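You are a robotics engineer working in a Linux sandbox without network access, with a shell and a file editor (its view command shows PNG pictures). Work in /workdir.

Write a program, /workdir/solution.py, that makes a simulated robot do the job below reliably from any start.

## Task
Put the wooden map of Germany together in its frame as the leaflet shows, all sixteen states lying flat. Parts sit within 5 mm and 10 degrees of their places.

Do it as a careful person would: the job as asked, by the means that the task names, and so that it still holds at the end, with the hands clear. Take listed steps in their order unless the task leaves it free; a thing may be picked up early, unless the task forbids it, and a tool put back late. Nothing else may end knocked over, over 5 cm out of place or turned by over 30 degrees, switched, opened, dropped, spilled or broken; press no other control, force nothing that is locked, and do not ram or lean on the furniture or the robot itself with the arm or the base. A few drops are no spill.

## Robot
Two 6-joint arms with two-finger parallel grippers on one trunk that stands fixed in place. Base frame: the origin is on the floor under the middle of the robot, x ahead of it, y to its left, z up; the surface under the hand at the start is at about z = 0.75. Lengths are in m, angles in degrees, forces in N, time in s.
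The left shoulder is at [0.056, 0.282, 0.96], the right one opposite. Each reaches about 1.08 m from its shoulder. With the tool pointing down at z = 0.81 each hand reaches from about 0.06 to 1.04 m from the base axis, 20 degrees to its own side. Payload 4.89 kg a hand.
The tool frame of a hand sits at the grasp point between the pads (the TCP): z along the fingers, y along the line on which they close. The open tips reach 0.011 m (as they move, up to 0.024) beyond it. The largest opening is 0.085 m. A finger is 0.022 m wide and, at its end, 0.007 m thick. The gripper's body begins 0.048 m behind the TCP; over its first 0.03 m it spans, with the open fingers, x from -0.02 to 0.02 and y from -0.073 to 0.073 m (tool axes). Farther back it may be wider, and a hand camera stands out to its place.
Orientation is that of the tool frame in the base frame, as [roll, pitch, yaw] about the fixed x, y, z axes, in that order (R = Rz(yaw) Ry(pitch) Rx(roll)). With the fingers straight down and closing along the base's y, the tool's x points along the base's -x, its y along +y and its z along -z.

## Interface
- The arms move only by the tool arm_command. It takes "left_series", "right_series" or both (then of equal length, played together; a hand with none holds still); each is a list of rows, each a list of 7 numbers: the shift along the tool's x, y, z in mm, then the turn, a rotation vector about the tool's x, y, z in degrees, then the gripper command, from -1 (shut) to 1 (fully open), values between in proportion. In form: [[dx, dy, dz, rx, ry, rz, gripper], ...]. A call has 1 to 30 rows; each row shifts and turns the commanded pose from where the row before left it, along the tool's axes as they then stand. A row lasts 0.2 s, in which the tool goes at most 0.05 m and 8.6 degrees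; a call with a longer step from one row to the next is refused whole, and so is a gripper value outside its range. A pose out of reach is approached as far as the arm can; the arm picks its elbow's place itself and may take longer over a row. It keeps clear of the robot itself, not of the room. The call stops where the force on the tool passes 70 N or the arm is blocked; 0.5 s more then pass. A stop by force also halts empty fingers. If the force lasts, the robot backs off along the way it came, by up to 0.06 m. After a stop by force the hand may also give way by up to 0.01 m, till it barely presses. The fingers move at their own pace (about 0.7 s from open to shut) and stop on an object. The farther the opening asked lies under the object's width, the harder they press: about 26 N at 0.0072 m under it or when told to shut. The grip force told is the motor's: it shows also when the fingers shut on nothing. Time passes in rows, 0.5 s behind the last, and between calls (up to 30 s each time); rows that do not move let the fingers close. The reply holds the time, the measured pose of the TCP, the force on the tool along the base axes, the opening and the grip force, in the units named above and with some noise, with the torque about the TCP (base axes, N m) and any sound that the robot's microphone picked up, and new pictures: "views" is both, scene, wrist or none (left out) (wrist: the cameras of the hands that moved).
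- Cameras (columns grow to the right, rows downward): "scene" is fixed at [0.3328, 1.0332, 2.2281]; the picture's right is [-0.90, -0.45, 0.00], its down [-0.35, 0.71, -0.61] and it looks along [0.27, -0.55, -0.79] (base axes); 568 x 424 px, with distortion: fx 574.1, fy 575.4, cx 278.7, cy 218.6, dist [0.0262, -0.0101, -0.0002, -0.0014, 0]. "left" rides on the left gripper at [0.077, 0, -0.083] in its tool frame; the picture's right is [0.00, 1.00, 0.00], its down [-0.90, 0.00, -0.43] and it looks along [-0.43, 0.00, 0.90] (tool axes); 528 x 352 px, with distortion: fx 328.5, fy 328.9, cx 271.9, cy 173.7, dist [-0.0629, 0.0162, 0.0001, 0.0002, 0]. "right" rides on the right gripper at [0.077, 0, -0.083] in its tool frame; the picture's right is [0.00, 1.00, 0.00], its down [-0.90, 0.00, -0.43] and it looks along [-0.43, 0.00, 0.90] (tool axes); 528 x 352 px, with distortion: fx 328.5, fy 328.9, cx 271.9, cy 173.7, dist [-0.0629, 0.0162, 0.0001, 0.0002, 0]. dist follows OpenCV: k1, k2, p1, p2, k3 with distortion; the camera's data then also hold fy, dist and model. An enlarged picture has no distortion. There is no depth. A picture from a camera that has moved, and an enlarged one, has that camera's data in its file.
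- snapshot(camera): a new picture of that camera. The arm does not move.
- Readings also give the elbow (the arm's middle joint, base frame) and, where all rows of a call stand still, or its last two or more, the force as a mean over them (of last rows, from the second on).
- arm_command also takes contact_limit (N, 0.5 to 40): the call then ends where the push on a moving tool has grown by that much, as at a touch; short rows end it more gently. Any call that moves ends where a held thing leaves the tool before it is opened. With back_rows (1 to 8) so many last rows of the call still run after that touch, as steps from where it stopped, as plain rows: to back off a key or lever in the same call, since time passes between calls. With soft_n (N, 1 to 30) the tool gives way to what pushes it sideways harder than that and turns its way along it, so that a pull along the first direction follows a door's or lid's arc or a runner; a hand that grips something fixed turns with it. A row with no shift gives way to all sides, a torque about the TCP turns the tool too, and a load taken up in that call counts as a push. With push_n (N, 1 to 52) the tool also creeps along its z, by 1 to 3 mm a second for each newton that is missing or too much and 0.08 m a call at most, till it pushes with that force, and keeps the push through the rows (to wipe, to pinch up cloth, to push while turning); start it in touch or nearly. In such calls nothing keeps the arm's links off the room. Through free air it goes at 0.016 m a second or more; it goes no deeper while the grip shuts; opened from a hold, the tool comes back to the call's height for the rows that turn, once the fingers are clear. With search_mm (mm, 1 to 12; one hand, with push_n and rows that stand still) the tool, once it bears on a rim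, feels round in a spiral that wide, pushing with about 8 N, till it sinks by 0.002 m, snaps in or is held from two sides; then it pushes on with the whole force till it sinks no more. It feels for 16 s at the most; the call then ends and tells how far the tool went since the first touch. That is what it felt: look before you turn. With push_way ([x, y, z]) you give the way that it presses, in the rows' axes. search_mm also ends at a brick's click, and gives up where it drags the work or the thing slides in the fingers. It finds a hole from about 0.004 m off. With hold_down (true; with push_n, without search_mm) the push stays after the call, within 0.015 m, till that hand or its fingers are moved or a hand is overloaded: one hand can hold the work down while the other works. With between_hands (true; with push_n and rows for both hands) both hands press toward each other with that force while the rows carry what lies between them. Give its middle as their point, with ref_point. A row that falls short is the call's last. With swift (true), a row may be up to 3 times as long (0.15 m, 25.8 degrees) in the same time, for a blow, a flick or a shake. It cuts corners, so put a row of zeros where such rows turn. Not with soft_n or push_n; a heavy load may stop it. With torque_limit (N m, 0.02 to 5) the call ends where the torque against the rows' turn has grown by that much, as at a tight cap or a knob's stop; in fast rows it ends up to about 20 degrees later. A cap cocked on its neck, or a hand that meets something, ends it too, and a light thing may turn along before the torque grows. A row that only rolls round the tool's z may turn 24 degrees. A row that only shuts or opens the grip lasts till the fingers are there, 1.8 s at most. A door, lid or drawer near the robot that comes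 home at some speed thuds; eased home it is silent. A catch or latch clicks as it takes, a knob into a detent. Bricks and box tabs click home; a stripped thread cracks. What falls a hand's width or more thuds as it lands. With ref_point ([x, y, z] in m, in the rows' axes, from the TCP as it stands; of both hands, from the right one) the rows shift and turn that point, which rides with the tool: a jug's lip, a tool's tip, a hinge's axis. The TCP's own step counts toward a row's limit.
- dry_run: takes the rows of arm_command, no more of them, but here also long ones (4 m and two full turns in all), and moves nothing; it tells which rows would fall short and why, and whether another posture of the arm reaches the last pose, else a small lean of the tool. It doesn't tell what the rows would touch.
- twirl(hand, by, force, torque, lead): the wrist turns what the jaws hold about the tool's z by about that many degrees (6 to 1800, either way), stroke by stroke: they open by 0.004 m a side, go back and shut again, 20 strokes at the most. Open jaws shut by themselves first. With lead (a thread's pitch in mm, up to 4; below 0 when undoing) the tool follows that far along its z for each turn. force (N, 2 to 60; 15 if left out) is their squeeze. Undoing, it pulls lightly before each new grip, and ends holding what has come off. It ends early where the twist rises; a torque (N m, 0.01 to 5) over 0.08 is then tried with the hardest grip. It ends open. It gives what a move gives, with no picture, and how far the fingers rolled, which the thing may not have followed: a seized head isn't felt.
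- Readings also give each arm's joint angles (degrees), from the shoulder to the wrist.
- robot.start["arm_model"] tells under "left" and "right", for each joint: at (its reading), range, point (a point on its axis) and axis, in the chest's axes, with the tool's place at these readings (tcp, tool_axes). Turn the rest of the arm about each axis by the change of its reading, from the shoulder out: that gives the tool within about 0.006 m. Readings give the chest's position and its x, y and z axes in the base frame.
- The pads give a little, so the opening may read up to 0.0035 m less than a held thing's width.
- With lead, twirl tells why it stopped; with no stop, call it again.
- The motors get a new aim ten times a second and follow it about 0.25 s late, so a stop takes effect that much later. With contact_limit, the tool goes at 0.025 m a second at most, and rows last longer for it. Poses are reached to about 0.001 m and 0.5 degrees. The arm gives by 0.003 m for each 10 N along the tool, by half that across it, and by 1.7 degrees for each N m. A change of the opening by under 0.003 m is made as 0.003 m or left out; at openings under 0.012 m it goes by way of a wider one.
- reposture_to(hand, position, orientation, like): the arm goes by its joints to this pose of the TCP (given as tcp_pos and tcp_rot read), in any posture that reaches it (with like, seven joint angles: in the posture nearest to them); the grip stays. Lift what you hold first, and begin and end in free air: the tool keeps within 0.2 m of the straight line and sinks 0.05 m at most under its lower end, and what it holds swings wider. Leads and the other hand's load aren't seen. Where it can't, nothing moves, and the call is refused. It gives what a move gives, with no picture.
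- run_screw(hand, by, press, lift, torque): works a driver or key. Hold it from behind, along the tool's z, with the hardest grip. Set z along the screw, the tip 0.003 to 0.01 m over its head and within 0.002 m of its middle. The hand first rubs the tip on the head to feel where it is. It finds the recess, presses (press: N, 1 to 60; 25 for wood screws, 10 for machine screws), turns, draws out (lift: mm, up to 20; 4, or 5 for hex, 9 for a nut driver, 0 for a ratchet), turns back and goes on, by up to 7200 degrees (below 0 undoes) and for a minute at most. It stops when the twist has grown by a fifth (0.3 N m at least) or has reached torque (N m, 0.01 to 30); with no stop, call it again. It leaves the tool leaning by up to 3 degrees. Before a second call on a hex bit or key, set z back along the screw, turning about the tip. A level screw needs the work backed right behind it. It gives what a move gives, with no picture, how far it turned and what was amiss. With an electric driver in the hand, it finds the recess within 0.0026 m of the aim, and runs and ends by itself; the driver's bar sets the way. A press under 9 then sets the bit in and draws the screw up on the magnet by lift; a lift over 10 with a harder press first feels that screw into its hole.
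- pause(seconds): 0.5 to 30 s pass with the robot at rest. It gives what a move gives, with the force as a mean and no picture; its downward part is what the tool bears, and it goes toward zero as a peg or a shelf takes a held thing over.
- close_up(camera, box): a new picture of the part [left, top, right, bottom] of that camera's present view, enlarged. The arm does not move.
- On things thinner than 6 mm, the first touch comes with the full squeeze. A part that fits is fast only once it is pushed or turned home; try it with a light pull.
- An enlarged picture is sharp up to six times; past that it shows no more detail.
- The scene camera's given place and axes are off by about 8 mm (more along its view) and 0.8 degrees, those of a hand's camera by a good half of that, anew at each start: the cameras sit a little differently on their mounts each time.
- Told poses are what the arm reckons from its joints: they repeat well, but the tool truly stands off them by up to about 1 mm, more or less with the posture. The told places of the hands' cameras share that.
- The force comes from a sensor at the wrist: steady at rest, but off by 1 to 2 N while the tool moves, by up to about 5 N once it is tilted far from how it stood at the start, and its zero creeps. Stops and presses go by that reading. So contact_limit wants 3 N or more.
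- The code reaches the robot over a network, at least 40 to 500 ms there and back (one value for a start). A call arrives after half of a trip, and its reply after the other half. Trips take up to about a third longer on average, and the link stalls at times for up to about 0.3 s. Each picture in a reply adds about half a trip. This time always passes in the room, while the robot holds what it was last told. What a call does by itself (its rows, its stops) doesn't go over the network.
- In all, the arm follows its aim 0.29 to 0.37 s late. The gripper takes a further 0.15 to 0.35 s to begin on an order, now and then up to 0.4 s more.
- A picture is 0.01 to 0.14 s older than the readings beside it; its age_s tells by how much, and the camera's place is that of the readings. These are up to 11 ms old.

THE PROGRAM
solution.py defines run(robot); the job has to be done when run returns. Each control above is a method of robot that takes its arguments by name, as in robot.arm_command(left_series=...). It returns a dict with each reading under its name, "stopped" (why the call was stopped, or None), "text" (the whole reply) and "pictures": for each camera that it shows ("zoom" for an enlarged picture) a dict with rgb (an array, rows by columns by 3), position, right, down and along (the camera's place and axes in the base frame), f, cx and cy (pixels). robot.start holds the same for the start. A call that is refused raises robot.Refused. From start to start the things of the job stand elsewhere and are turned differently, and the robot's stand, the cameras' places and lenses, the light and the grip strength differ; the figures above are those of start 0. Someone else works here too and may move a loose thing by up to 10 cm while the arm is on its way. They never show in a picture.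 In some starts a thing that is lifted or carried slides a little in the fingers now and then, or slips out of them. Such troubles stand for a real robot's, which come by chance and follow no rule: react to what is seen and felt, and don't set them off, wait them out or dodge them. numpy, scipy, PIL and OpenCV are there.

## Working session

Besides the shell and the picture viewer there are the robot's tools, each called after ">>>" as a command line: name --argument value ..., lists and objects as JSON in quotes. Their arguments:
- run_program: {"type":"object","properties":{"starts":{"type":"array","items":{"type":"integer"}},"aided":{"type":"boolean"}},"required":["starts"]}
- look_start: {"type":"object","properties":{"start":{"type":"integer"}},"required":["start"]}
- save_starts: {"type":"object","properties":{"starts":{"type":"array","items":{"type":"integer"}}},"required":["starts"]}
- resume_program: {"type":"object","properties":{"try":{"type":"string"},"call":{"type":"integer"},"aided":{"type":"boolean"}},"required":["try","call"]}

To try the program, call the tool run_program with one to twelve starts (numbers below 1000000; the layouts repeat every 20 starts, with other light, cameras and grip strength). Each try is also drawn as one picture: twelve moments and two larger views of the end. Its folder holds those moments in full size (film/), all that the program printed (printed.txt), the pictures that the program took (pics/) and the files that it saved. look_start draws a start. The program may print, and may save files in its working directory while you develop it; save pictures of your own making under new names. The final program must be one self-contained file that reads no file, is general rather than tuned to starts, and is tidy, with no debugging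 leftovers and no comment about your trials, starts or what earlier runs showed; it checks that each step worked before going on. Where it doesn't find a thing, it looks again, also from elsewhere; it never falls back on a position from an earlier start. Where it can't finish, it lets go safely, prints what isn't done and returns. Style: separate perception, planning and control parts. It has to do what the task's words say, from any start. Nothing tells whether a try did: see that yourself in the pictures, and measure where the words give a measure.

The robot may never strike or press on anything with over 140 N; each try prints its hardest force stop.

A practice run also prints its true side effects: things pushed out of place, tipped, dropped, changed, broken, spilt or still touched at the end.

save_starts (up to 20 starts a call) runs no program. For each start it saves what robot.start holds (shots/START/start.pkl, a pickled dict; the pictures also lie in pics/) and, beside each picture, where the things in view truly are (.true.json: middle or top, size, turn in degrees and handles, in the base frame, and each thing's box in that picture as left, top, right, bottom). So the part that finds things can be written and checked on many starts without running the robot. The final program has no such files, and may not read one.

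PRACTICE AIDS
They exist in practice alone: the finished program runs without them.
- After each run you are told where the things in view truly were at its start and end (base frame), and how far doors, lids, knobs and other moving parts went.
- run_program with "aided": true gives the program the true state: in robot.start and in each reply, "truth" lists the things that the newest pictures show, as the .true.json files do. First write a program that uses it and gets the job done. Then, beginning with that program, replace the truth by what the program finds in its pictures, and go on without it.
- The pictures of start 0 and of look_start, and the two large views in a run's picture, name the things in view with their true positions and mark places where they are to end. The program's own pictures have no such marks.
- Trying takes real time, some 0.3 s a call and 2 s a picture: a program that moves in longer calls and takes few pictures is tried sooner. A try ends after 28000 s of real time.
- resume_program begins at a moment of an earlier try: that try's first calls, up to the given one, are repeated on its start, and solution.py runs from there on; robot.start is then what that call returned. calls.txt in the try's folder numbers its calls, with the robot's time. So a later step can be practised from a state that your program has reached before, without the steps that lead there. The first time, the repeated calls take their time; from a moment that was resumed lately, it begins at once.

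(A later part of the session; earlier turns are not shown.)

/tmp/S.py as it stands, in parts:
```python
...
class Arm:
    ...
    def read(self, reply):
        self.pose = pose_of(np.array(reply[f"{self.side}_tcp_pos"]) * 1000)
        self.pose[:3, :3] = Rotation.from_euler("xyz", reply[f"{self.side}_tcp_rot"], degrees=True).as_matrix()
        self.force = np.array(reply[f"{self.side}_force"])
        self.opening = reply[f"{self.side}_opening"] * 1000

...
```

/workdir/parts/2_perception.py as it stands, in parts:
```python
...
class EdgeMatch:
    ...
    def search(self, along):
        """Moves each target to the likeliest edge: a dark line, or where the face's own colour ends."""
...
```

View /workdir/runs/009_start112/film.png

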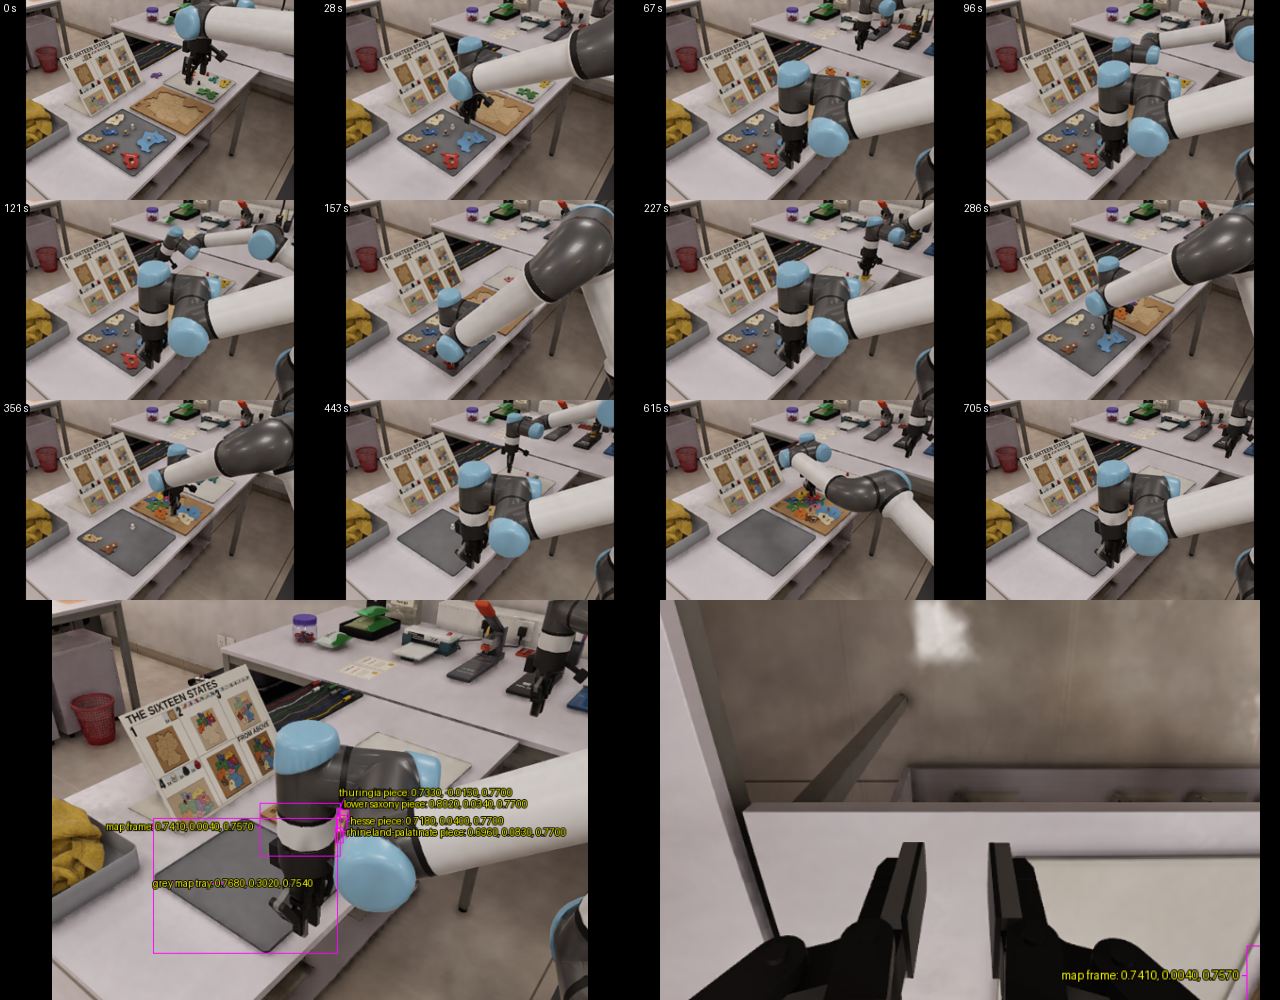

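```bash
cd /workdir && cat > ins.py <<'EOF'
import sys,re,glob
for f in sorted(glob.glob(f'runs/{sys.argv[1]}*/dev.txt')):
    print(f); name=''; al=None
    L=open(f).read().split('\n'); out=[]
    for l in L:
        if l.startswith('=='): name=l[3:11]; tilt=re.search(r'tilt (-?\d+)',l).group(1); out.append(f"\n {name:8} t{tilt:>2}")
        if 'align miss' in l: al=1; out.append(' | '+l.strip()[11:].replace(', ',','))
        elif 'sink' in l and al:
            al=None; out.append(f" LEFT {float(re.search(r'left (-?[\d.]+)',l).group(1))-3:.1f}")
        elif 'search went' in l: out.append(' S'+l.split("'")[0].strip()[11:].replace(', ',','))
        elif '] check' in l: out.append(' => '+l.split('off')[1].replace(', ',','))
    t=''.join(out)
    if len(sys.argv)>2: t='\n'.join(x for x in t.split('\n') if re.search(sys.argv[2],x))
    print(t)
EOF
python3 ins.py 009_start101; python3 ins.py 009_start11 | cut -c1-200;  python3 ins.py 009_start10[29] 'Berlin|Bremen|Hamb|Saar'; head -30 runs/009_start101/calls.txt | cut -c1-200
```

```text
runs/009_start101/dev.txt

 North Rh t 0 | [0.03,0.22,-0.33] rot [0.7,0.8,0.0] aim [-0.5,0.2,0.3] LEFT 0.4 =>  [-0.7,-0.6,0.1,-0.1,-0.1,-0.1]
 Saxony-A t 0 | [0.11,0.04,-0.62] rot [0.2,1.5,0.1] aim [-1.0,0.1,0.6] LEFT 0.1 =>  [0.4,-0.2,-0.5,0.3,-0.1,0.2]
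 Brandenb t 0 | [-0.1,0.19,-0.77] rot [0.5,-1.7,0.1] aim [1.1,0.1,0.8] LEFT 0.6 =>  [0.2,-0.6,0.0,-0.1,0.0,0.3]
 Lower Sa t 0 | [0.1,0.11,-0.09] rot [-0.5,-1.1,-0.0] aim [0.6,-0.4,0.1] LEFT 0.3 =>  [-0.0,0.0,-0.1,0.1,-0.3,-0.0]
 Mecklenb t 0 | [0.08,0.07,-0.04] rot [0.9,0.2,-0.3] aim [-0.2,0.5,0.0] LEFT 0.0 =>  [-0.4,-0.3,-0.2,-0.4,0.3,-0.4]
 Schleswi t 0 | [-0.13,-0.02,-1.12] rot [0.8,-2.5,-0.2] aim [1.6,0.5,1.2] LEFT 0.4 =>  [-0.3,0.2,0.2,-0.0,-0.1,-0.5]
 Bavaria  t 0 | [-0.24,0.02,0.14] rot [-0.3,-1.0,-0.3] aim [0.8,-0.2,-0.1] LEFT 0.2 =>  [0.1,0.5,0.3,0.0,-0.1,-0.1]
 Baden-Wu t 0 | [-0.12,0.01,0.16] rot [-0.1,-0.2,-0.2] aim [0.3,-0.1,-0.2] LEFT -0.3 =>  [0.2,0.4,-0.0,0.3,-0.1,0.2]
 Saarland t 0 | [0.13,-0.09,-0.14] rot [-0.1,0.2,-0.1] aim [-0.3,0.0,0.1] LEFT 2.8 S [0.5,-7.1,-2.6] F [-2.7,1.7,8.1] =>  [-1.0,-1.2,-0.5,-0.7,-1.3,-0.3]
 Rhinelan t 0
 Rhinelan t 0
 Rhinelan t 0
 Rhinelan t 0
 Rhinelan t 0
 Rhinelan t 0
 Hesse le t 0 | [-0.05,0.22,-0.31] rot [-0.1,-0.2,0.3] aim [0.2,-0.3,0.3] LEFT 0.3 =>  [-0.5,0.1,-0.5,0.5,0.2,-0.0]
 Thuringi t 0 | [-0.1,0.07,0.65] rot [0.7,0.9,-0.1] aim [-0.5,0.4,-0.7] LEFT 0.8 =>  [-0.3,0.9,0.2,0.0,0.7,-0.0]
 Saxony r t 0 | [-0.15,-0.14,-0.34] rot [-0.7,0.9,0.0] aim [-0.4,-0.3,0.3] LEFT -0.1 =>  [0.3,-0.9,1.2,-0.6,-1.2,-0.5]
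 Berlin l t 0 | [-0.11,0.02,-0.72] rot [0.3,-0.9,0.0] aim [0.6,0.1,0.7] LEFT 6.1 S [-2.1,1.9,-5.6] F [0.3,-3.2,7.6] =>  [-1.0,-1.0,-0.3,0.2,0.4,-0.0]
 Bremen r t 0 | [-0.33,0.54,0.03] rot [0.3,1.3,0.0] aim [-0.4,-0.3,-0.0] LEFT 6.0 S [1.6,-3.8,-6.1] F [-1.1,1.6,0.8] =>  [0.9,1.3,0.4,0.2,0.7,-0.0]
 Hamburg  t 0 | [0.04,0.03,-0.56] rot [0.5,1.3,-0.0] aim [-0.8,0.3,0.6] LEFT 5.5 S [-3.9,0.6,-5.9] F [0.2,1.2,0.6] =>  [0.3,-1.7,-0.1,-0.4,0.2,-0.0]
runs/009_start110/dev.txt

 North Rh t 0 | [-0.02,0.05,0.1] rot [-0.2,-0.3,0.0] aim [0.2,-0.2,-0.1] LEFT 1.5 =>  [0.5,0.4,0.5,0.9,0.4,-0.5]
 Saxony-A t18 | [-0.04,-0.09,0.08] rot [0.1,-0.2,0.2] aim [0.2,0.1,-0.1] LEFT 0.0 =>  [0.1,-0.0,-0.0,0.0,0.2,0.1]
 Brandenb t12 | [-0.22,-0.09,0.69] rot [-0.2,-0.9,0.1] aim [0.8,-0.0,-0.6] LEFT 0.1 =>  [0.6,0.4,0.1,-0.0,0.0,-0.2]
 Lower Sa t 0 | [0.08,0.16,0.22] rot [1.4,1.1,0.1] aim [-0.7,0.6,-0.2] LEFT 0.2 =>  [0.7,0.2,0.2,0.0,-0.3,0.2]
 Mecklenb t 0 | [0.21,-0.03,-0.19] rot [0.1,-0.2,0.0] aim [-0.1,0.1,0.2] LEFT 0.2 =>  [0.2,0.3,0.1,-0.0,0.1,0.1]
 Schleswi t12 | [-0.08,-0.04,0.29] rot [0.6,-0.9,0.2] aim [0.7,0.4,-0.3] LEFT 0.3 =>  [0.1,0.1,-0.1,-0.4,-0.4,-0.1]
 Bavaria  t 0 | [0.12,-0.04,-0.21] rot [0.6,-0.0,0.0] aim [-0.1,0.4,0.2] LEFT 0.2 =>  [-0.4,-0.0,0.0,0.3,-0.1,0.1]
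 Baden-Wu t 0 | [-0.14,0.21,-0.07] rot [-0.4,-0.2,0.2] aim [0.3,-0.4,0.1] LEFT -0.1 =>  [-0.2,0.1,-0.2,0.3,0.2,0.2]
 Saarland t 0 | [0.14,0.11,-0.55] rot [0.4,0.5,0.2] aim [-0.4,0.1,0.5] LEFT 0.2 =>  [-0.0,0.2,-0.6,-0.0,-0.4,-0.1]
 Rhinelan t 0 | [0.12,-0.1,-0.79] rot [-0.3,0.5,-0.0] aim [-0.4,-0.0,0.8] LEFT 0.1 =>  [-0.2,0.4,-0.7,0.2,1.2,-0.4]
 Hesse le t 0 | [0.09,-0.08,-0.23] rot [-0.3,-1.0,0.1] aim [0.5,-0.1,0.2] LEFT -0.2 =>  [-0.1,0.3,-0.5,0.1,-0.4,-0.2]
 Thuringi t 0 | [0.05,0.05,-0.21] rot [-0.6,1.6,-0.1] aim [-1.0,-0.4,0.2] LEFT 0.2 =>  [0.1,0.1,0.3,-0.3,-0.1,-0.4]
 Saxony r t 0 | [-0.06,-0.04,0.11] rot [0.2,0.1,0.3] aim [0.0,0.2,-0.1] LEFT -0.3 =>  [0.2,0.4,-0.4,0.2,-0.7,0.0]
 Berlin l t12 | [0.02,-0.02,0.45] rot [-0.4,1.3,0.0] aim [-0.9,-0.2,-0.5] LEFT 5.2 S [-1.3,0.7,-5.5] F [-2.6,-2.2,8.8] =>  [0.4,0.2,0.1,-0.2,-0.0,0.0]
 Bremen r t 6 | [0.04,0.0,-0.97] rot [-1.3,-2.5,-0.1] aim [1.5,-0.8,1.1] LEFT 5.6 S [1.0,-4.5,-5.7] F [-0.6,0.1,0.3] =>  [1.5,0.8,0.6,1.2,-1.5,0.0]
 Hamburg  t 6 | [-0.03,0.12,-0.13] rot [-0.8,0.1,-0.0] aim [-0.1,-0.6,0.1] LEFT -0.2 =>  [0.1,0.5,-0.0,0.1,-0.2,0.0]
runs/009_start112/dev.txt

 North Rh t 0 | [0.0,-0.24,-0.65] rot [-0.9,0.8,-0.1] aim [-0.4,-0.3,0.7] LEFT 0.5 =>  [0.6,0.2,0.2,0.4,-0.2,0.2]
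 Saxony-A t24 | [0.08,0.07,-0.18] rot [1.4,0.4,-0.2] aim [-0.3,0.9,0.4] LEFT 0.2 =>  [-0.6,-0.3,-0.1,-0.0,-0.1,-0.4]
 Brandenb t 0 | [-0.01,0.19,-0.78] rot [0.5,-0.8,0.1] aim [0.5,0.1,0.8] LEFT 0.0 =>  [0.1,-0.3,0.2,-0.4,0.0,-0.2]
 Lower Sa t 0 | [0.12,-0.18,-0.11] rot [-0.6,0.3,-0.2] aim [-0.3,-0.2,0.1] LEFT 0.4 =>  [0.4,0.5,0.4,-0.5,-1.1,-0.3]
 Mecklenb t 0 | [0.13,-0.03,-0.47] rot [-1.2,-0.6,-0.2] aim [0.2,-0.7,0.5] LEFT 0.1 =>  [0.9,0.0,-0.3,-0.0,-0.4,-0.2]
 Schleswi t 6 | [0.1,-0.21,0.56] rot [0.9,-0.9,0.0] aim [0.5,0.7,-0.6] LEFT 0.2 =>  [-0.0,0.5,0.2,-0.9,-0.5,-0.1]
 Bavaria  t 0 | [-0.01,0.15,-0.26] rot [-0.1,-0.4,0.1] aim [0.2,-0.2,0.3] LEFT 0.2 =>  [0.0,0.1,0.1,0.1,-0.3,0.3]
 Baden-Wu t 0 | [-0.1,0.16,0.07] rot [-0.5,-0.4,-0.3] aim [0.3,-0.5,-0.1] LEFT 0.0 =>  [-0.3,-0.1,0.0,0.1,0.5,0.1]
 Saarland t 0 | [0.43,0.34,-0.41] rot [0.3,0.4,-0.1] aim [-0.7,-0.1,0.4] LEFT 0.7 =>  [-0.5,0.4,-0.7,-0.3,0.1,-0.2]
 Rhinelan t 0 | [0.03,0.1,-0.65] rot [1.4,-0.5,-0.1] aim [0.2,0.8,0.7] LEFT -0.1 =>  [-0.7,1.1,-0.8,2.3,4.0,-0.4]
 Hesse le t 0 | [0.05,0.09,0.35] rot [-0.3,0.3,0.1] aim [-0.2,-0.3,-0.3] LEFT 0.5 =>  [0.9,-0.1,-0.3,0.6,-0.1,0.5]
 Thuringi t 0 | [-0.08,-0.15,-0.94] rot [-0.2,-0.2,0.1] aim [0.2,0.0,0.9] LEFT 0.9 =>  [0.1,0.1,0.6,-0.5,0.5,0.2]
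 Saxony r t 0 | [0.01,0.07,0.37] rot [-0.2,-0.1,0.1] aim [0.0,-0.2,-0.4] LEFT -0.5 =>  [0.2,-0.8,0.8,0.0,-2.7,-0.9]
 Berlin l t 6 | [0.1,-0.08,1.46] rot [1.5,-1.6,0.1] aim [0.9,1.1,-1.4] LEFT 3.6 S [3.8,2.5,-3.5] F [-12.6,-5.9,10.6]
 Berlin r t 0
 Berlin l t 6 | [-0.15,-0.1,0.06] rot [0.2,-0.8,0.0] aim [0.7,0.2,-0.1] LEFT 6.3 S [-2.7,-0.3,-5.8] F [0.2,-0.3,1.2] =>  [-0.5,-0.9,-0.9,1.2,-0.5,-0.0]
 Bremen r t 6 | [-0.58,0.66,-0.2] rot [1.1,-0.9,-0.0] aim [1.2,0.0,0.3] LEFT 6.1 S [-0.9,-5.1,-5.7] F [-1.6,0.8,-0.2] =>  [2.6,0.5,0.0,0.5,0.7,0.0]
 Hamburg  t 6 | [0.09,-0.1,-0.13] rot [-0.1,1.0,0.0] aim [-0.7,0.1,0.1] LEFT 6.4 S [-0.5,0.2,-6.1] F [-0.1,0.1,0.9] =>  [0.4,0.5,-0.1,0.3,-0.3,0.0]
runs/009_start116/dev.txt

 North Rh t 0 | [-0.06,0.06,-0.44] rot [-0.2,0.7,-0.0] aim [-0.4,-0.2,0.5] LEFT 0.2 =>  [-0.3,0.2,0.4,-0.0,0.0,-0.2]
 Saxony-A t18 | [0.11,-0.18,-0.63] rot [-0.1,0.4,-0.2] aim [-0.4,0.1,0.7] LEFT -0.2 =>  [-0.2,0.2,0.1,0.1,0.1,-0.1]
 Brandenb t 0 | [-0.21,-0.2,-0.61] rot [-0.4,-0.2,0.0] aim [0.3,-0.1,0.6] LEFT -0.1 =>  [0.3,0.0,-0.0,-0.2,0.2,-0.2]
 Lower Sa t 0 | [0.07,0.04,-0.4] rot [0.9,1.8,0.1] aim [-1.1,0.5,0.4] LEFT 0.5 =>  [-0.1,0.7,-0.2,0.2,-0.1,-0.0]
 Mecklenb t 0 | [-0.05,0.12,-0.36] rot [0.3,1.6,0.1] aim [-0.9,0.1,0.4] LEFT 0.2 =>  [0.0,0.3,0.2,0.1,-0.0,0.2]
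 Schleswi t 0 | [-0.17,-0.11,-1.71] rot [1.5,-1.4,-0.3] aim [1.0,1.0,1.8] LEFT 0.0 =>  [0.1,0.8,-0.5,0.4,0.1,-0.4]
 Bavaria  t 0 | [0.02,-0.1,0.06] rot [0.2,-0.6,0.0] aim [0.4,0.2,-0.1] LEFT 0.2 =>  [0.0,0.2,0.2,0.1,-0.3,0.1]
 Baden-Wu t 0 | [0.03,-0.23,-0.21] rot [-0.0,0.1,-0.0] aim [-0.1,0.2,0.2] LEFT -0.3 =>  [0.1,0.2,-0.2,0.2,0.2,-0.0]
 Saarland t 0 | [0.16,0.03,-0.02] rot [0.6,0.7,-0.1] aim [-0.6,0.4,0.0] LEFT 0.8 =>  [0.0,0.2,-0.2,0.2,0.4,0.4]
 Rhinelan t 0 | [0.08,-0.08,-0.39] rot [0.5,-0.7,-0.1] aim [0.3,0.4,0.4] LEFT 0.1 =>  [-0.2,0.2,-0.5,0.5,2.3,0.2]
 Hesse le t 0 | [-0.03,-0.13,0.03] rot [0.4,0.4,-0.0] aim [-0.2,0.4,-0.0] LEFT -0.2 =>  [-0.4,-0.3,0.2,0.3,0.4,0.4]
 Thuringi t 0 | [0.2,0.03,-0.3] rot [1.1,1.9,-0.1] aim [-1.3,0.6,0.3] LEFT 1.1 =>  [0.2,0.7,0.3,-0.3,0.6,-0.4]
 Saxony r t 0 | [-0.01,0.07,-0.94] rot [-0.1,0.0,-0.2] aim [-0.0,-0.1,0.9] LEFT -0.5 =>  [-0.1,-1.0,1.3,-1.5,-0.9,-0.3]
 Berlin l t 0 | [-0.7,0.54,0.26] rot [0.7,-0.4,-0.1] aim [0.9,-0.1,-0.2] LEFT 6.5 S [0.5,0.9,-6.8] F [2.5,3.1,8.3] =>  [-0.1,-0.2,0.4,-2.0,0.7,-0.0]
 Bremen r t 0 | [0.5,0.29,-1.13] rot [0.6,-1.6,-0.0] aim [0.5,0.1,1.2] LEFT 6.1 S [-0.7,-0.3,-6.0] F [0.0,-0.3,0.5] =>  [-0.1,-0.3,0.7,0.4,-0.2,0.0]
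 Hamburg  t 0 | [0.08,-0.3,0.21] rot [-0.5,-0.2,0.0] aim [0.1,-0.0,-0.2] LEFT -0.2 =>  [0.0,-0.3,0.4,-0.2,-0.1,0.0]
runs/009_start102/dev.txt
 Saarland t 0 | [-0.17,0.01,-0.17] rot [0.3,0.6,-0.1] aim [-0.2,0.2,0.2] LEFT -0.1 =>  [-0.3,-0.0,-0.7,-0.3,0.3,0.1]
 Berlin l t12 | [-0.14,-0.19,0.54] rot [0.7,-1.0,0.1] aim [0.8,0.7,-0.4] LEFT 6.4 S [5.0,0.6,-7.5] F [-5.9,3.7,6.9] =>  [0.4,0.8,1.2,-0.4,0.7,-0.0]
 Bremen r t12
 Bremen r t12 | [-0.24,0.0,-0.36] rot [-0.5,-0.9,0.0] aim [0.8,-0.3,0.4] LEFT 4.6 S [1.9,-3.3,-5.1] F [-0.8,0.0,1.1] =>  [1.4,1.4,0.2,0.3,-0.0,0.0]
 Hamburg  t12 | [0.0,-0.04,-0.44] rot [-1.2,0.9,-0.1] aim [-0.6,-0.7,0.4] LEFT 0.2 =>  [1.1,1.3,0.1,0.0,-0.1,-0.0]
runs/009_start109/dev.txt
 Saarland t 0 | [-0.06,0.1,-0.1] rot [0.0,-0.4,-0.2] aim [0.3,-0.1,0.1] LEFT 0.7 =>  [0.4,0.0,-0.7,-0.0,-0.6,-0.3]
 Berlin r t12 | [-0.21,-0.06,-0.29] rot [-0.0,0.4,0.0] aim [-0.1,0.0,0.3] LEFT 5.1 S [-4.6,-1.1,-5.8] F [11.2,3.4,7.2]
 Berlin r t 0 | [0.08,0.24,-0.32] rot [0.5,0.4,0.0] aim [-0.3,0.1,0.3] LEFT 5.2 S [2.0,-0.3,-6.1] F [-0.7,-0.5,0.9] =>  [0.7,1.0,-0.2,0.8,0.2,0.0]
 Bremen r t 0 | [0.16,-0.12,-0.4] rot [0.4,1.1,-0.0] aim [-0.8,0.4,0.4] LEFT 5.9 S [-2.7,-4.7,-6.2] F [-1.1,-1.6,10.0] =>  [1.4,-1.6,0.2,-0.3,-0.3,0.0]
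 Hamburg  t 0
 Hamburg  t 0 | [0.02,0.35,-0.82] rot [0.2,0.1,-0.0] aim [-0.1,-0.2,0.8] LEFT 6.8 S [0.6,-1.6,-6.8] F [-0.1,1.1,1.5] =>  [1.9,-0.3,0.0,-0.1,-0.1,0.0]
1 2.3 s arm_command
2 4.2 s arm_command
3 6.7 s arm_command
4 6.7 s close_up
5 9.8 s arm_command
6 10.0 s close_up
7 14.1 s arm_command
8 14.2 s close_up
9 18.0 s arm_command
10 18.1 s close_up
11 22.2 s arm_command
12 22.3 s close_up
13 25.9 s arm_command
14 26.0 s close_up
15 26.8 s close_up
16 27.2 s close_up
17 27.5 s close_up
18 29.8 s arm_command
19 29.9 s close_up
20 30.8 s close_up
21 30.9 s close_up
22 31.1 s close_up
23 34.4 s arm_command
24 36.6 s arm_command
25 40.5 s arm_command
26 40.6 s close_up
27 44.8 s arm_command
28 44.9 s close_up
29 48.7 s arm_command
30 48.8 s close_up
```

```bash
cd /workdir && cat build.sh && wc -l parts/*.py && cat parts/1_model.py | cut -c1-200 | head -150
```

```text
#!/bin/bash
cd /workdir; cat parts/*.py > solution.py
if [ "$1" = dev ]; then cat dev/hook.py >> solution.py; fi
python3 -c "import ast;ast.parse(open('/workdir/solution.py').read())"; wc -l solution.py
  311 parts/1_model.py
  519 parts/2_perception.py
  218 parts/3_planning.py
  129 parts/4_control.py
  329 parts/5_job.py
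 1506 total
"""Puts the wooden map of Germany together in its frame, in the order of the leaflet.

The hand cameras are calibrated on the frame's engraved borders. Each part is found by its outline and
colour, taken by its knob, measured in the fingers against the frame and its neighbours, lowered in
small steps with an eye on the force, and checked once it is let go.

Sections: geometry, the puzzle, perception, planning, control, the job.
Lengths are in mm and poses are 4 x 4 matrices in the robot's base frame, unless said otherwise.
"""
from dataclasses import dataclass
from itertools import product

import cv2
import numpy as np
from scipy import ndimage
from scipy.optimize import least_squares, minimize
from scipy.spatial.transform import Rotation

# ======================================================================================================
# Geometry
# ======================================================================================================

inv = np.linalg.inv
norm = np.linalg.norm


def pose_of(position=(0, 0, 0), turn=(0, 0, 0)):
    """A pose from a position and a rotation vector in degrees."""
    pose = np.eye(4)
    pose[:3, :3] = Rotation.from_rotvec(np.array(turn, float), degrees=True).as_matrix()
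    pose[:3, 3] = position
    return pose


def flat_pose(x=0.0, y=0.0, z=0.0, yaw=0.0):
    return pose_of((x, y, z), (0, 0, yaw))


def step_of(pose):
    """The six numbers of a pose: its position and its rotation vector in degrees."""
    return np.r_[pose[:3, 3], Rotation.from_matrix(pose[:3, :3]).as_rotvec(degrees=True)]


def stepped(pose, step):
    """The pose after a step along and about its own axes."""
    return pose @ pose_of(step[:3], step[3:])


def shifted(pose, shift):
    return pose_of(shift) @ pose


def raised(pose, height):
    return shifted(pose, (0, 0, height))


def transform(pose, points):
    return np.asarray(points, float) @ pose[:3, :3].T + pose[:3, 3]


def yaw_of(pose):
    return np.degrees(np.arctan2(pose[1, 0], pose[0, 0]))


def lean_of(pose):
    """The angle between the pose's z axis and the z axis that it is told in."""
    return np.degrees(np.arccos(np.clip(pose[2, 2], -1, 1)))


def wrap(angle):
    return (angle + 180) % 360 - 180


def at_height(points, z):
    return np.c_[points, np.full(len(points), z, float)]


def circle(radius, count, centre=(0, 0)):
    """A regular polygon, clockwise."""
    angles = -2 * np.pi * np.arange(count) / count
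    return np.asarray(centre) + radius * np.c_[np.cos(angles), np.sin(angles)]


def grown(polygon, distance):
    """A clockwise polygon with all its sides moved outward."""
    sides = np.roll(polygon, -1, axis=0) - polygon
    normals = np.c_[-sides[:, 1], sides[:, 0]] / norm(sides, axis=1)[:, None]
    before = np.roll(normals, 1, axis=0)
    return polygon + distance * (normals + before) / (1 + (normals * before).sum(axis=1))[:, None]


def sides_of(polygon):
    return list(zip(polygon, np.roll(polygon, -1, axis=0)))


def dotted(segments, spacing, margin=1.0):
    """Points along line segments, off their ends, and the normals to their left."""
    points, normals = [], []
    for start, end in segments:
        length = norm(end - start)
        along = (end - start) / length
        free = max(length - 2 * margin, 0)
        count = max(1, round(free / spacing))
        for offset in (length - free) / 2 + free * (np.arange(count) + 0.5) / count:
            points.append(start + offset * along)
            normals.append((-along[1], along[0]))
    return np.array(points), np.array(normals)


def depth_in(polygon, points):
    """How far each point lies inside a polygon; negative outside."""
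    contour = np.float32(polygon).reshape(-1, 1, 2)
    return np.array([cv2.pointPolygonTest(contour, (float(x), float(y)), True) for x, y in points])


def box_corners(*ranges):
    return np.array(list(product(*ranges)), float)


# ======================================================================================================
# The puzzle
#
# Map coordinates: the origin is the middle of the frame's top face, x east, y north. A part's own
# coordinates have the same axes, with the origin in its underside, beneath the knob.
# ======================================================================================================

TABLE_HEIGHT = 750.0
FRAME_SIZE = (260.0, 330.0, 13.0)
RECESS_DEPTH = 5.0
PLATE_THICKNESS = 6.8
PART_HEIGHT = 24.0
KNOB_RADIUS = 6.0
PEG_RADIUS = 9.0
HOLE_RADIUS = 10.0
HALF_GAP = 0.42
SMALL_RADIUS = 20.0
# What a part may lie on: the table, a tray, the floor of the recess, the frame's top, the parts in it.
SURFACES = TABLE_HEIGHT + np.array([0.0, 4.0, 8.0, 13.0, 8.0 + PLATE_THICKNESS])

# Corners of the borders; the first OUTER_CORNERS of them run clockwise round the country.
OUTER_CORNERS = 69
CORNERS = np.array([
    (-46.08, 149.99), (-23.93, 148.07), (-11.51, 142.16), (-7.78, 131.07), (14.57, 130.24), (9.73, 112.49),
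    (24.75, 112.47), (30.92, 120.39), (41.07, 122.40), (50.99, 132.98), (65.76, 131.05), (72.00, 140.41),
    (80.60, 130.28), (78.13, 120.02), (93.12, 111.30), (98.08, 88.13), (91.81, 69.90), (103.81, 57.99),
    (106.05, 37.51), (105.54, 18.51), (113.75, 5.85), (108.09, -9.76), (96.63, -6.04), (75.86, -17.64),
    (62.32, -26.64), (45.77, -35.53), (50.76, -45.42), (49.51, -55.25), (60.62, -68.97), (84.07, -92.21),
    (57.80, -117.49), (64.46, -141.32), (43.40, -135.08), (15.97, -146.10), (1.01, -140.97),
    (-6.37, -149.99), (-20.08, -140.19), (-41.32, -133.46), (-51.23, -138.98), (-71.59, -139.40),
    (-71.13, -118.53), (-64.87, -97.85), (-55.48, -84.09), (-76.15, -78.94), (-84.93, -81.30),
```

```bash
cd /workdir && cat parts/3_planning.py parts/4_control.py
```

```text
# ======================================================================================================
# Planning
# ======================================================================================================

CARRY_HEIGHT = 46.0      # of a carried part's underside over the table: clear of the knobs of the others
LOOK_HEIGHT = 48.0       # of the hand over its grasp, while it looks at the part
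TIP_CLEARANCE = 3.0      # between the fingertips and the plate
APPROACH_OPENING = 26.0
RELEASE_OPENING = 21.0
HEADINGS = range(-180, 180, 10)
TILTS = (0, -6, 6, -12, 12, -18, 18, -24, 24)


def downward(heading, tilt=0.0):
    """A tool that points down. At heading 0 its camera is on the robot's side; a tilt lifts the camera."""
    return flat_pose(yaw=heading) @ POINTING_DOWN @ pose_of(turn=(0, tilt, 0))


def heading_of(tool):
    return np.degrees(np.arctan2(-tool[0, 1], tool[1, 1]))


class Reach:
    """Which tool poses an arm can take, from the robot's own model of it."""
    SPARE = 12.0         # the arm is never stretched closer than this to its full length
    TWIST = 168.0        # nor the last joint turned farther than this

    def __init__(self, start, side):
        model = start["arm_model"][side]
        chest = pose_of(np.array(start["chest position"]) * 1000)
        chest[:3, :3] = np.array(start["chest axes"]).T
        points = transform(chest, np.array(model["point"]) * 1000)
        tcp = transform(chest, np.array(model["tcp"]) * 1000)
        axes = np.array(model["axis"]) @ chest[:3, :3].T
        self.base = points[0]
        self.length = sum(norm(np.cross(points[b] - points[a], axes[1])) for a, b in ((1, 3), (3, 4)))
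        self.wrist_link = norm(np.cross(points[5] - tcp, axes[6]))
        self.hand = norm(np.cross(points[5] - tcp, axes[5]))
        self.sideways = (tcp - self.base) @ axes[1]

    def posture(self, tool):
        """The arm's unused length, and the bearing in which it points."""
        wrist = tool[:3, 3] - self.hand * tool[:3, 2] - self.base
        bearing = np.arctan2(wrist[1], wrist[0]) - np.arcsin(np.clip(self.sideways / norm(wrist[:2]), -1, 1))
        across = np.array([-np.sin(bearing), np.cos(bearing), 0])
        outward = np.cross(tool[:3, 2], across)
        span = norm(np.cross(wrist - self.wrist_link * outward / norm(outward), across))
        return self.length - span, np.degrees(bearing)

    def heading(self, tool):
        """The tool's heading, counted the way round that the last joint can turn."""
        bearing = self.posture(tool)[1]
        return bearing + wrap(heading_of(tool) - bearing)

    def strain(self, tool):
        """A cost that grows toward the arm's limits; infinite beyond them."""
        spare, bearing = self.posture(tool)
        twist = abs(wrap(heading_of(tool) - bearing))
        if spare < self.SPARE or twist > self.TWIST:
            return np.inf
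        return (max(0.0, 45 - spare) / 15) ** 2 + (twist / 130) ** 4

    def within(self, tool):
        """The pose, drawn toward the arm's base as far as needed to be in reach."""
        inward = np.r_[(self.base - tool[:3, 3])[:2], 0]
        for _ in range(20):
            missing = self.SPARE - self.posture(tool)[0]
            if missing <= 0:
                break
            tool = shifted(tool, (missing + 0.5) * inward / norm(inward))
        return tool

    def line(self, start, goal):
        """Poses from one to another: straight, but for staying in reach and in the last joint's range."""
        first, last = self.heading(start), self.heading(goal)
        upright = flat_pose(yaw=-first) @ start
        leaning = step_of(inv(upright) @ flat_pose(yaw=-last) @ goal)[3:]
        shift = goal[:3, 3] - start[:3, 3]
        count = int(max(norm(shift) / 40, (abs(last - first) + norm(leaning)) / 8)) + 1
        poses = []
        for share in np.arange(1, count) / count:
            pose = flat_pose(yaw=first + share * (last - first)) @ upright @ pose_of(turn=share * leaning)
            pose[:3, 3] = start[:3, 3] + share * shift
            poses.append(self.within(pose))
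        return [*poses, goal]


def route(reach, start, goal, frame=None):
    """Poses from start to goal that climb first, sink last, and stay in front of the leaflet."""
    height = max(start[2, 3], goal[2, 3])
    ends = [reach.within(raised(pose, height - pose[2, 3])) for pose in (start, goal)]
    corners = [start, ends[0]]
    if frame is not None and norm((goal - start)[:2, 3]) > 100:
        for end in ends:
            behind = transform(inv(frame), end[:3, 3])[1] - (FRAME_SIZE[1] / 2 - 25)
            corners.append(shifted(end, -max(behind, 0) * frame[:3, 1]))
    corners += [ends[1], goal]
    poses, last = [], start
    for index, corner in enumerate(corners[1:], start=2):
        if index == len(corners) or np.abs(step_of(inv(last) @ corner)).max() > 4:
            poses += reach.line(last, corner)
            last = corner
    return poses


def viewpoint(reach, camera_in_tool, target, distance, heading=0.0, tilt=0.0):
    """A tool pose from which the camera looks at a point, or as near to that as the arm reaches."""
    tool = downward(heading, tilt)
    return reach.within(shifted(tool, target - transform(tool @ camera_in_tool, (0, 0, distance))))


def grasp_of(heading, tilt):
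    """The tool's pose in a part's coordinates, with the pads on the knob."""
    overlap, tool = 5.0, downward(heading, tilt)
    height = (PLATE_THICKNESS + TIP_CLEARANCE + overlap * np.cos(np.radians(tilt))
              + FINGER_HALF_WIDTH * abs(np.sin(np.radians(tilt))))
    return flat_pose(z=height) @ tool @ pose_of((0, 0, overlap - FINGER_TIP))


def crowding(tool, knobs, opening):
    """A cost for fingers that come close to the knobs of other parts; infinite where they would touch."""
    if len(knobs) == 0:
        return 0.0
    extent = (FINGER_HALF_WIDTH, opening / 2 + FINGER_THICKNESS + 3)
    beside = np.abs(transform(inv(tool), knobs)[:, :2]) - extent
    clearance = norm(np.maximum(beside, 0), axis=1).min() - KNOB_RADIUS
    return np.inf if clearance < 1 else (max(0.0, 7 - clearance) / 3) ** 2


def overhang(tool, camera_in_tool, frame):
    """A cost for a camera that sticks out to the back of the table, where tall things stand."""
    hand, camera = transform(inv(frame), [tool[:3, 3], (tool @ camera_in_tool)[:3, 3]])[:, 1]
    beyond = camera - max(FRAME_SIZE[1] / 2, hand - 25)
    return np.inf if beyond > 25 else (max(0.0, beyond + 15) / 25) ** 2


def hidden_share(view, shape, grasp):
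    """How much of a held part's outline the hand's camera would not see."""
    pixels = view.project(transform(view.tool @ inv(grasp), shape.points[shape.kind == BRINK]))
    return 1 - view.shows(pixels, view.fingers, margin=4).mean()


@dataclass
class Transfer:
    """A way for one hand to bring a part from where it lies to a place."""
    cost: float
    grasp: np.ndarray
    place: np.ndarray


def plan_transfer(reach, view, shape, lying, places, knobs, frame, failed_headings):
    """The best grasp that serves both where the part lies and at one of the places, or None."""
    camera_in_tool = inv(view.tool) @ view.pose

    def cost_at(tool, opening):
        return (max(reach.strain(tool), reach.strain(raised(tool, LOOK_HEIGHT)))
                + crowding(tool, knobs, opening) + overhang(tool, camera_in_tool, frame))

    best = None
    for tilt, heading in product(TILTS, HEADINGS):
        grasp = grasp_of(heading, tilt)
        cost = (tilt / 10) ** 2 + 4 * hidden_share(view, shape, grasp)
        if best and cost >= best.cost:
            continue
        cost += cost_at(lying @ grasp, APPROACH_OPENING)
        cost += sum(2 * np.exp(-(wrap(heading_of(lying @ grasp) - failed) / 35) ** 2) for failed in failed_headings)
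        for place in places:
            if cost < (best.cost if best else np.inf):
                total = cost + cost_at(place @ grasp, RELEASE_OPENING)
                if total < (best.cost if best else np.inf):
                    best = Transfer(total, grasp, place)
    return best


def fitting_place(shape, seated, yaw=0.0):
    """The part's place in the map that leaves the widest gaps to the rim and to its neighbours as they lie."""
    home = shape.home @ flat_pose(yaw=yaw)
    on_outline = shape.kind == BRINK
    points = transform(home, shape.points[on_outline])
    outward = shape.outward[on_outline] @ home[:3, :3].T
    narrowing = np.zeros(len(points))
    for name, pose in seated.items():
        other = PARTS[name]
        if not other.is_peg:
            facing = depth_in(other.outline + other.home[:2, 3], (points + 2.5 * outward)[:, :2]) > 0
            moved = transform(pose @ inv(other.home), points) - points
            narrowing[facing] = -(moved * outward).sum(axis=1)[facing]
    turning = 0 if shape.is_peg else np.cross(points - home[:3, 3], outward)[:, 2] / shape.radius
    slopes = np.c_[outward[:, :2], turning + np.zeros(len(points))]

    def tightness(step):
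        return np.logaddexp.reduce((narrowing + slopes @ step) / 0.12) * 0.12 + 0.1 * step @ step

    x, y, turn = minimize(tightness, np.zeros(3)).x
    return shifted(home @ flat_pose(yaw=np.degrees(turn / shape.radius)), (x, y, 0))


def stopovers(shape, clearings, towards, count=24):
    """Poses, nearest to a point first, at which a part lies wholly within flat areas that are known to be free.

    Each clearing is a shape and the pose at which there is room for it.
    """
    areas = [(transform(pose, at_height(other.outline, 0))[:, :2], pose[2, 3]) for other, pose in clearings]
    spots = [shifted(pose, (x, y, 0)) for _, pose in clearings for x, y in product((-20, 0, 20), repeat=2)]
    spots.sort(key=lambda spot: norm((spot[:3, 3] - towards)[:2]))
    rim = at_height(grown(shape.outline, 3), 0)
    found = []
    for spot, yaw in product(spots, range(0, 360, 30)):
        pose = flat_pose(*spot[:3, 3], yaw)
        corners = transform(pose, rim)[:, :2]
        depths = [depth_in(area, corners) for area, z in areas if abs(z - pose[2, 3]) < 2]
        if np.max(depths, axis=0).min() > -1.5:
            found.append(pose)
        if len(found) == count:
            break
    return found


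# ======================================================================================================
# Control
# ======================================================================================================

FULL_OPENING = 85.0
TOUCH_FORCE = 4.0


class Interrupted(Exception):
    """A move did not get where it was meant to."""


class Arm:
    """One arm with its gripper and camera."""

    def __init__(self, robot, side):
        self.robot, self.side = robot, side
        self.reach = Reach(robot.start, side)
        self.read(robot.start)
        self.aim = self.pose           # the commanded pose, which the rows of a call start from
        self.jaws = FULL_OPENING       # the commanded opening
        self.lens = robot.start["pictures"][side]
        self.mount = inv(self.pose) @ camera_pose(self.lens)
        self.correction = np.eye(4)    # from the camera's told pose to its true one

    def read(self, reply):
        self.pose = pose_of(np.array(reply[f"{self.side}_tcp_pos"]) * 1000)
        self.pose[:3, :3] = Rotation.from_euler("xyz", reply[f"{self.side}_tcp_rot"], degrees=True).as_matrix()
        self.force = np.array(reply[f"{self.side}_force"])
        self.opening = reply[f"{self.side}_opening"] * 1000

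    @property
    def camera_in_tool(self):
        return self.mount @ self.correction

    @property
    def gripping_view(self):
        """A view that tells what the camera can see past the fingers while they hold a knob."""
        return View(self.lens, self.correction, camera_pose(self.lens) @ inv(self.mount), 2 * KNOB_RADIUS)

    @property
    def holds_knob(self):
        return self.jaws == 0 and abs(self.opening - 2 * KNOB_RADIUS) < 4.5

    def command(self, steps, **options):
        grip = 2 * self.jaws / FULL_OPENING - 1
        rows = [[*map(float, step), grip] for step in steps]
        try:
            reply = self.robot.arm_command(**{f"{self.side}_series": rows}, **options)
        except self.robot.Refused as refusal:
            raise Interrupted(f"a move was refused: {refusal}") from refusal
        self.read(reply)
        if reply["stopped"]:
            self.aim = self.pose
            raise Interrupted(reply["stopped"])

    def follow(self, poses, stride=45.0, rest=2, **options):
        """Takes the tool through the poses and lets it come to rest."""
        steps = []
        for start, goal in zip([self.aim, *poses], poses):
            whole = step_of(inv(start) @ goal)
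            count = int(max(norm(whole[:3]) / stride, norm(whole[3:]) / 8.4)) + 1
            between = [stepped(start, whole * index / count) for index in range(count + 1)]
            steps += [step_of(inv(a) @ b) for a, b in zip(between, between[1:])]
        steps += [np.zeros(6)] * rest
        for first in range(0, len(steps), 30):
            self.command(steps[first:first + 30], **options)
        self.aim = poses[-1] if poses else self.aim
        if norm((self.pose - self.aim)[:3, 3]) > 6:
            self.aim = self.pose
            raise Interrupted("the arm fell short")

    def travel(self, goal, frame=None):
        """A long move. The reckoned aim is then drawn a little toward the reading, so that it cannot drift."""
        self.follow(route(self.reach, self.aim, goal, frame))
        self.aim = stepped(self.aim, 0.25 * step_of(inv(self.aim) @ self.pose))

    def rise(self, height):
        self.follow([self.reach.within(raised(self.aim, height))], stride=12)

    def set_jaws(self, opening):
        if opening != self.jaws:
            self.jaws = opening
            self.follow([], rest=3)

    def align(self, goal, point):
        """Goes to a pose, then leans so that a point under the tool makes up for the arm's coarse steps."""
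        self.follow([goal], stride=8)
        for _ in range(3):
            reached = transform(self.pose, point)
            miss = (transform(goal, point) - reached) * (1, 1, 0)
            if norm(miss) < 0.25:
                break
            lever = reached - self.pose[:3, 3]
            lean = np.degrees(np.cross(lever, miss)) / (lever @ lever)
            self.follow([self.aim @ pose_of(turn=lean @ self.aim[:3, :3])])

    def sink(self, depth, stride):
        """Goes straight down until the tool bears on something, by depth at the most."""
        start = self.aim
        try:
            self.follow([raised(start, -depth)], stride, contact_limit=TOUCH_FORCE)
        except Interrupted:
            if norm((self.pose - start)[:2, 3]) < 3:
                self.aim = raised(start, (self.pose - start)[2, 3])

    def feel_for_hole(self):
        """Rubs the held part round in a small spiral until it drops into the hole beneath it."""
        down = [float(x) for x in -self.pose[2, :3]]
        try:
            self.command([np.zeros(6)] * 2, push_n=8, search_mm=5, push_way=down)
        except Interrupted:
            pass
        self.aim = self.pose

    def look(self, point=None, radius=0.0):
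        """The camera's whole view, or the part of it round a point."""
        height, width = self.lens["rgb"].shape[:2]
        low, size = np.zeros(2), np.array([width, height], float)
        if point is not None:
            x, y, z = transform(inv(self.pose @ self.camera_in_tool), point)
            scale = self.lens["f"] / max(z, 30)
            middle = np.array([self.lens["cx"], self.lens["cy"]]) + scale * np.array([x, y])
            part = size * np.clip(2 * radius * scale / height, 1 / 6, 1)
            low, size = np.clip(middle - part / 2, 0, size - part), part
        reply = self.robot.close_up(camera=self.side, box=[int(edge) for edge in (*low, *(low + size))])
        return View(reply["pictures"]["zoom"], self.correction, self.pose, self.opening)
```

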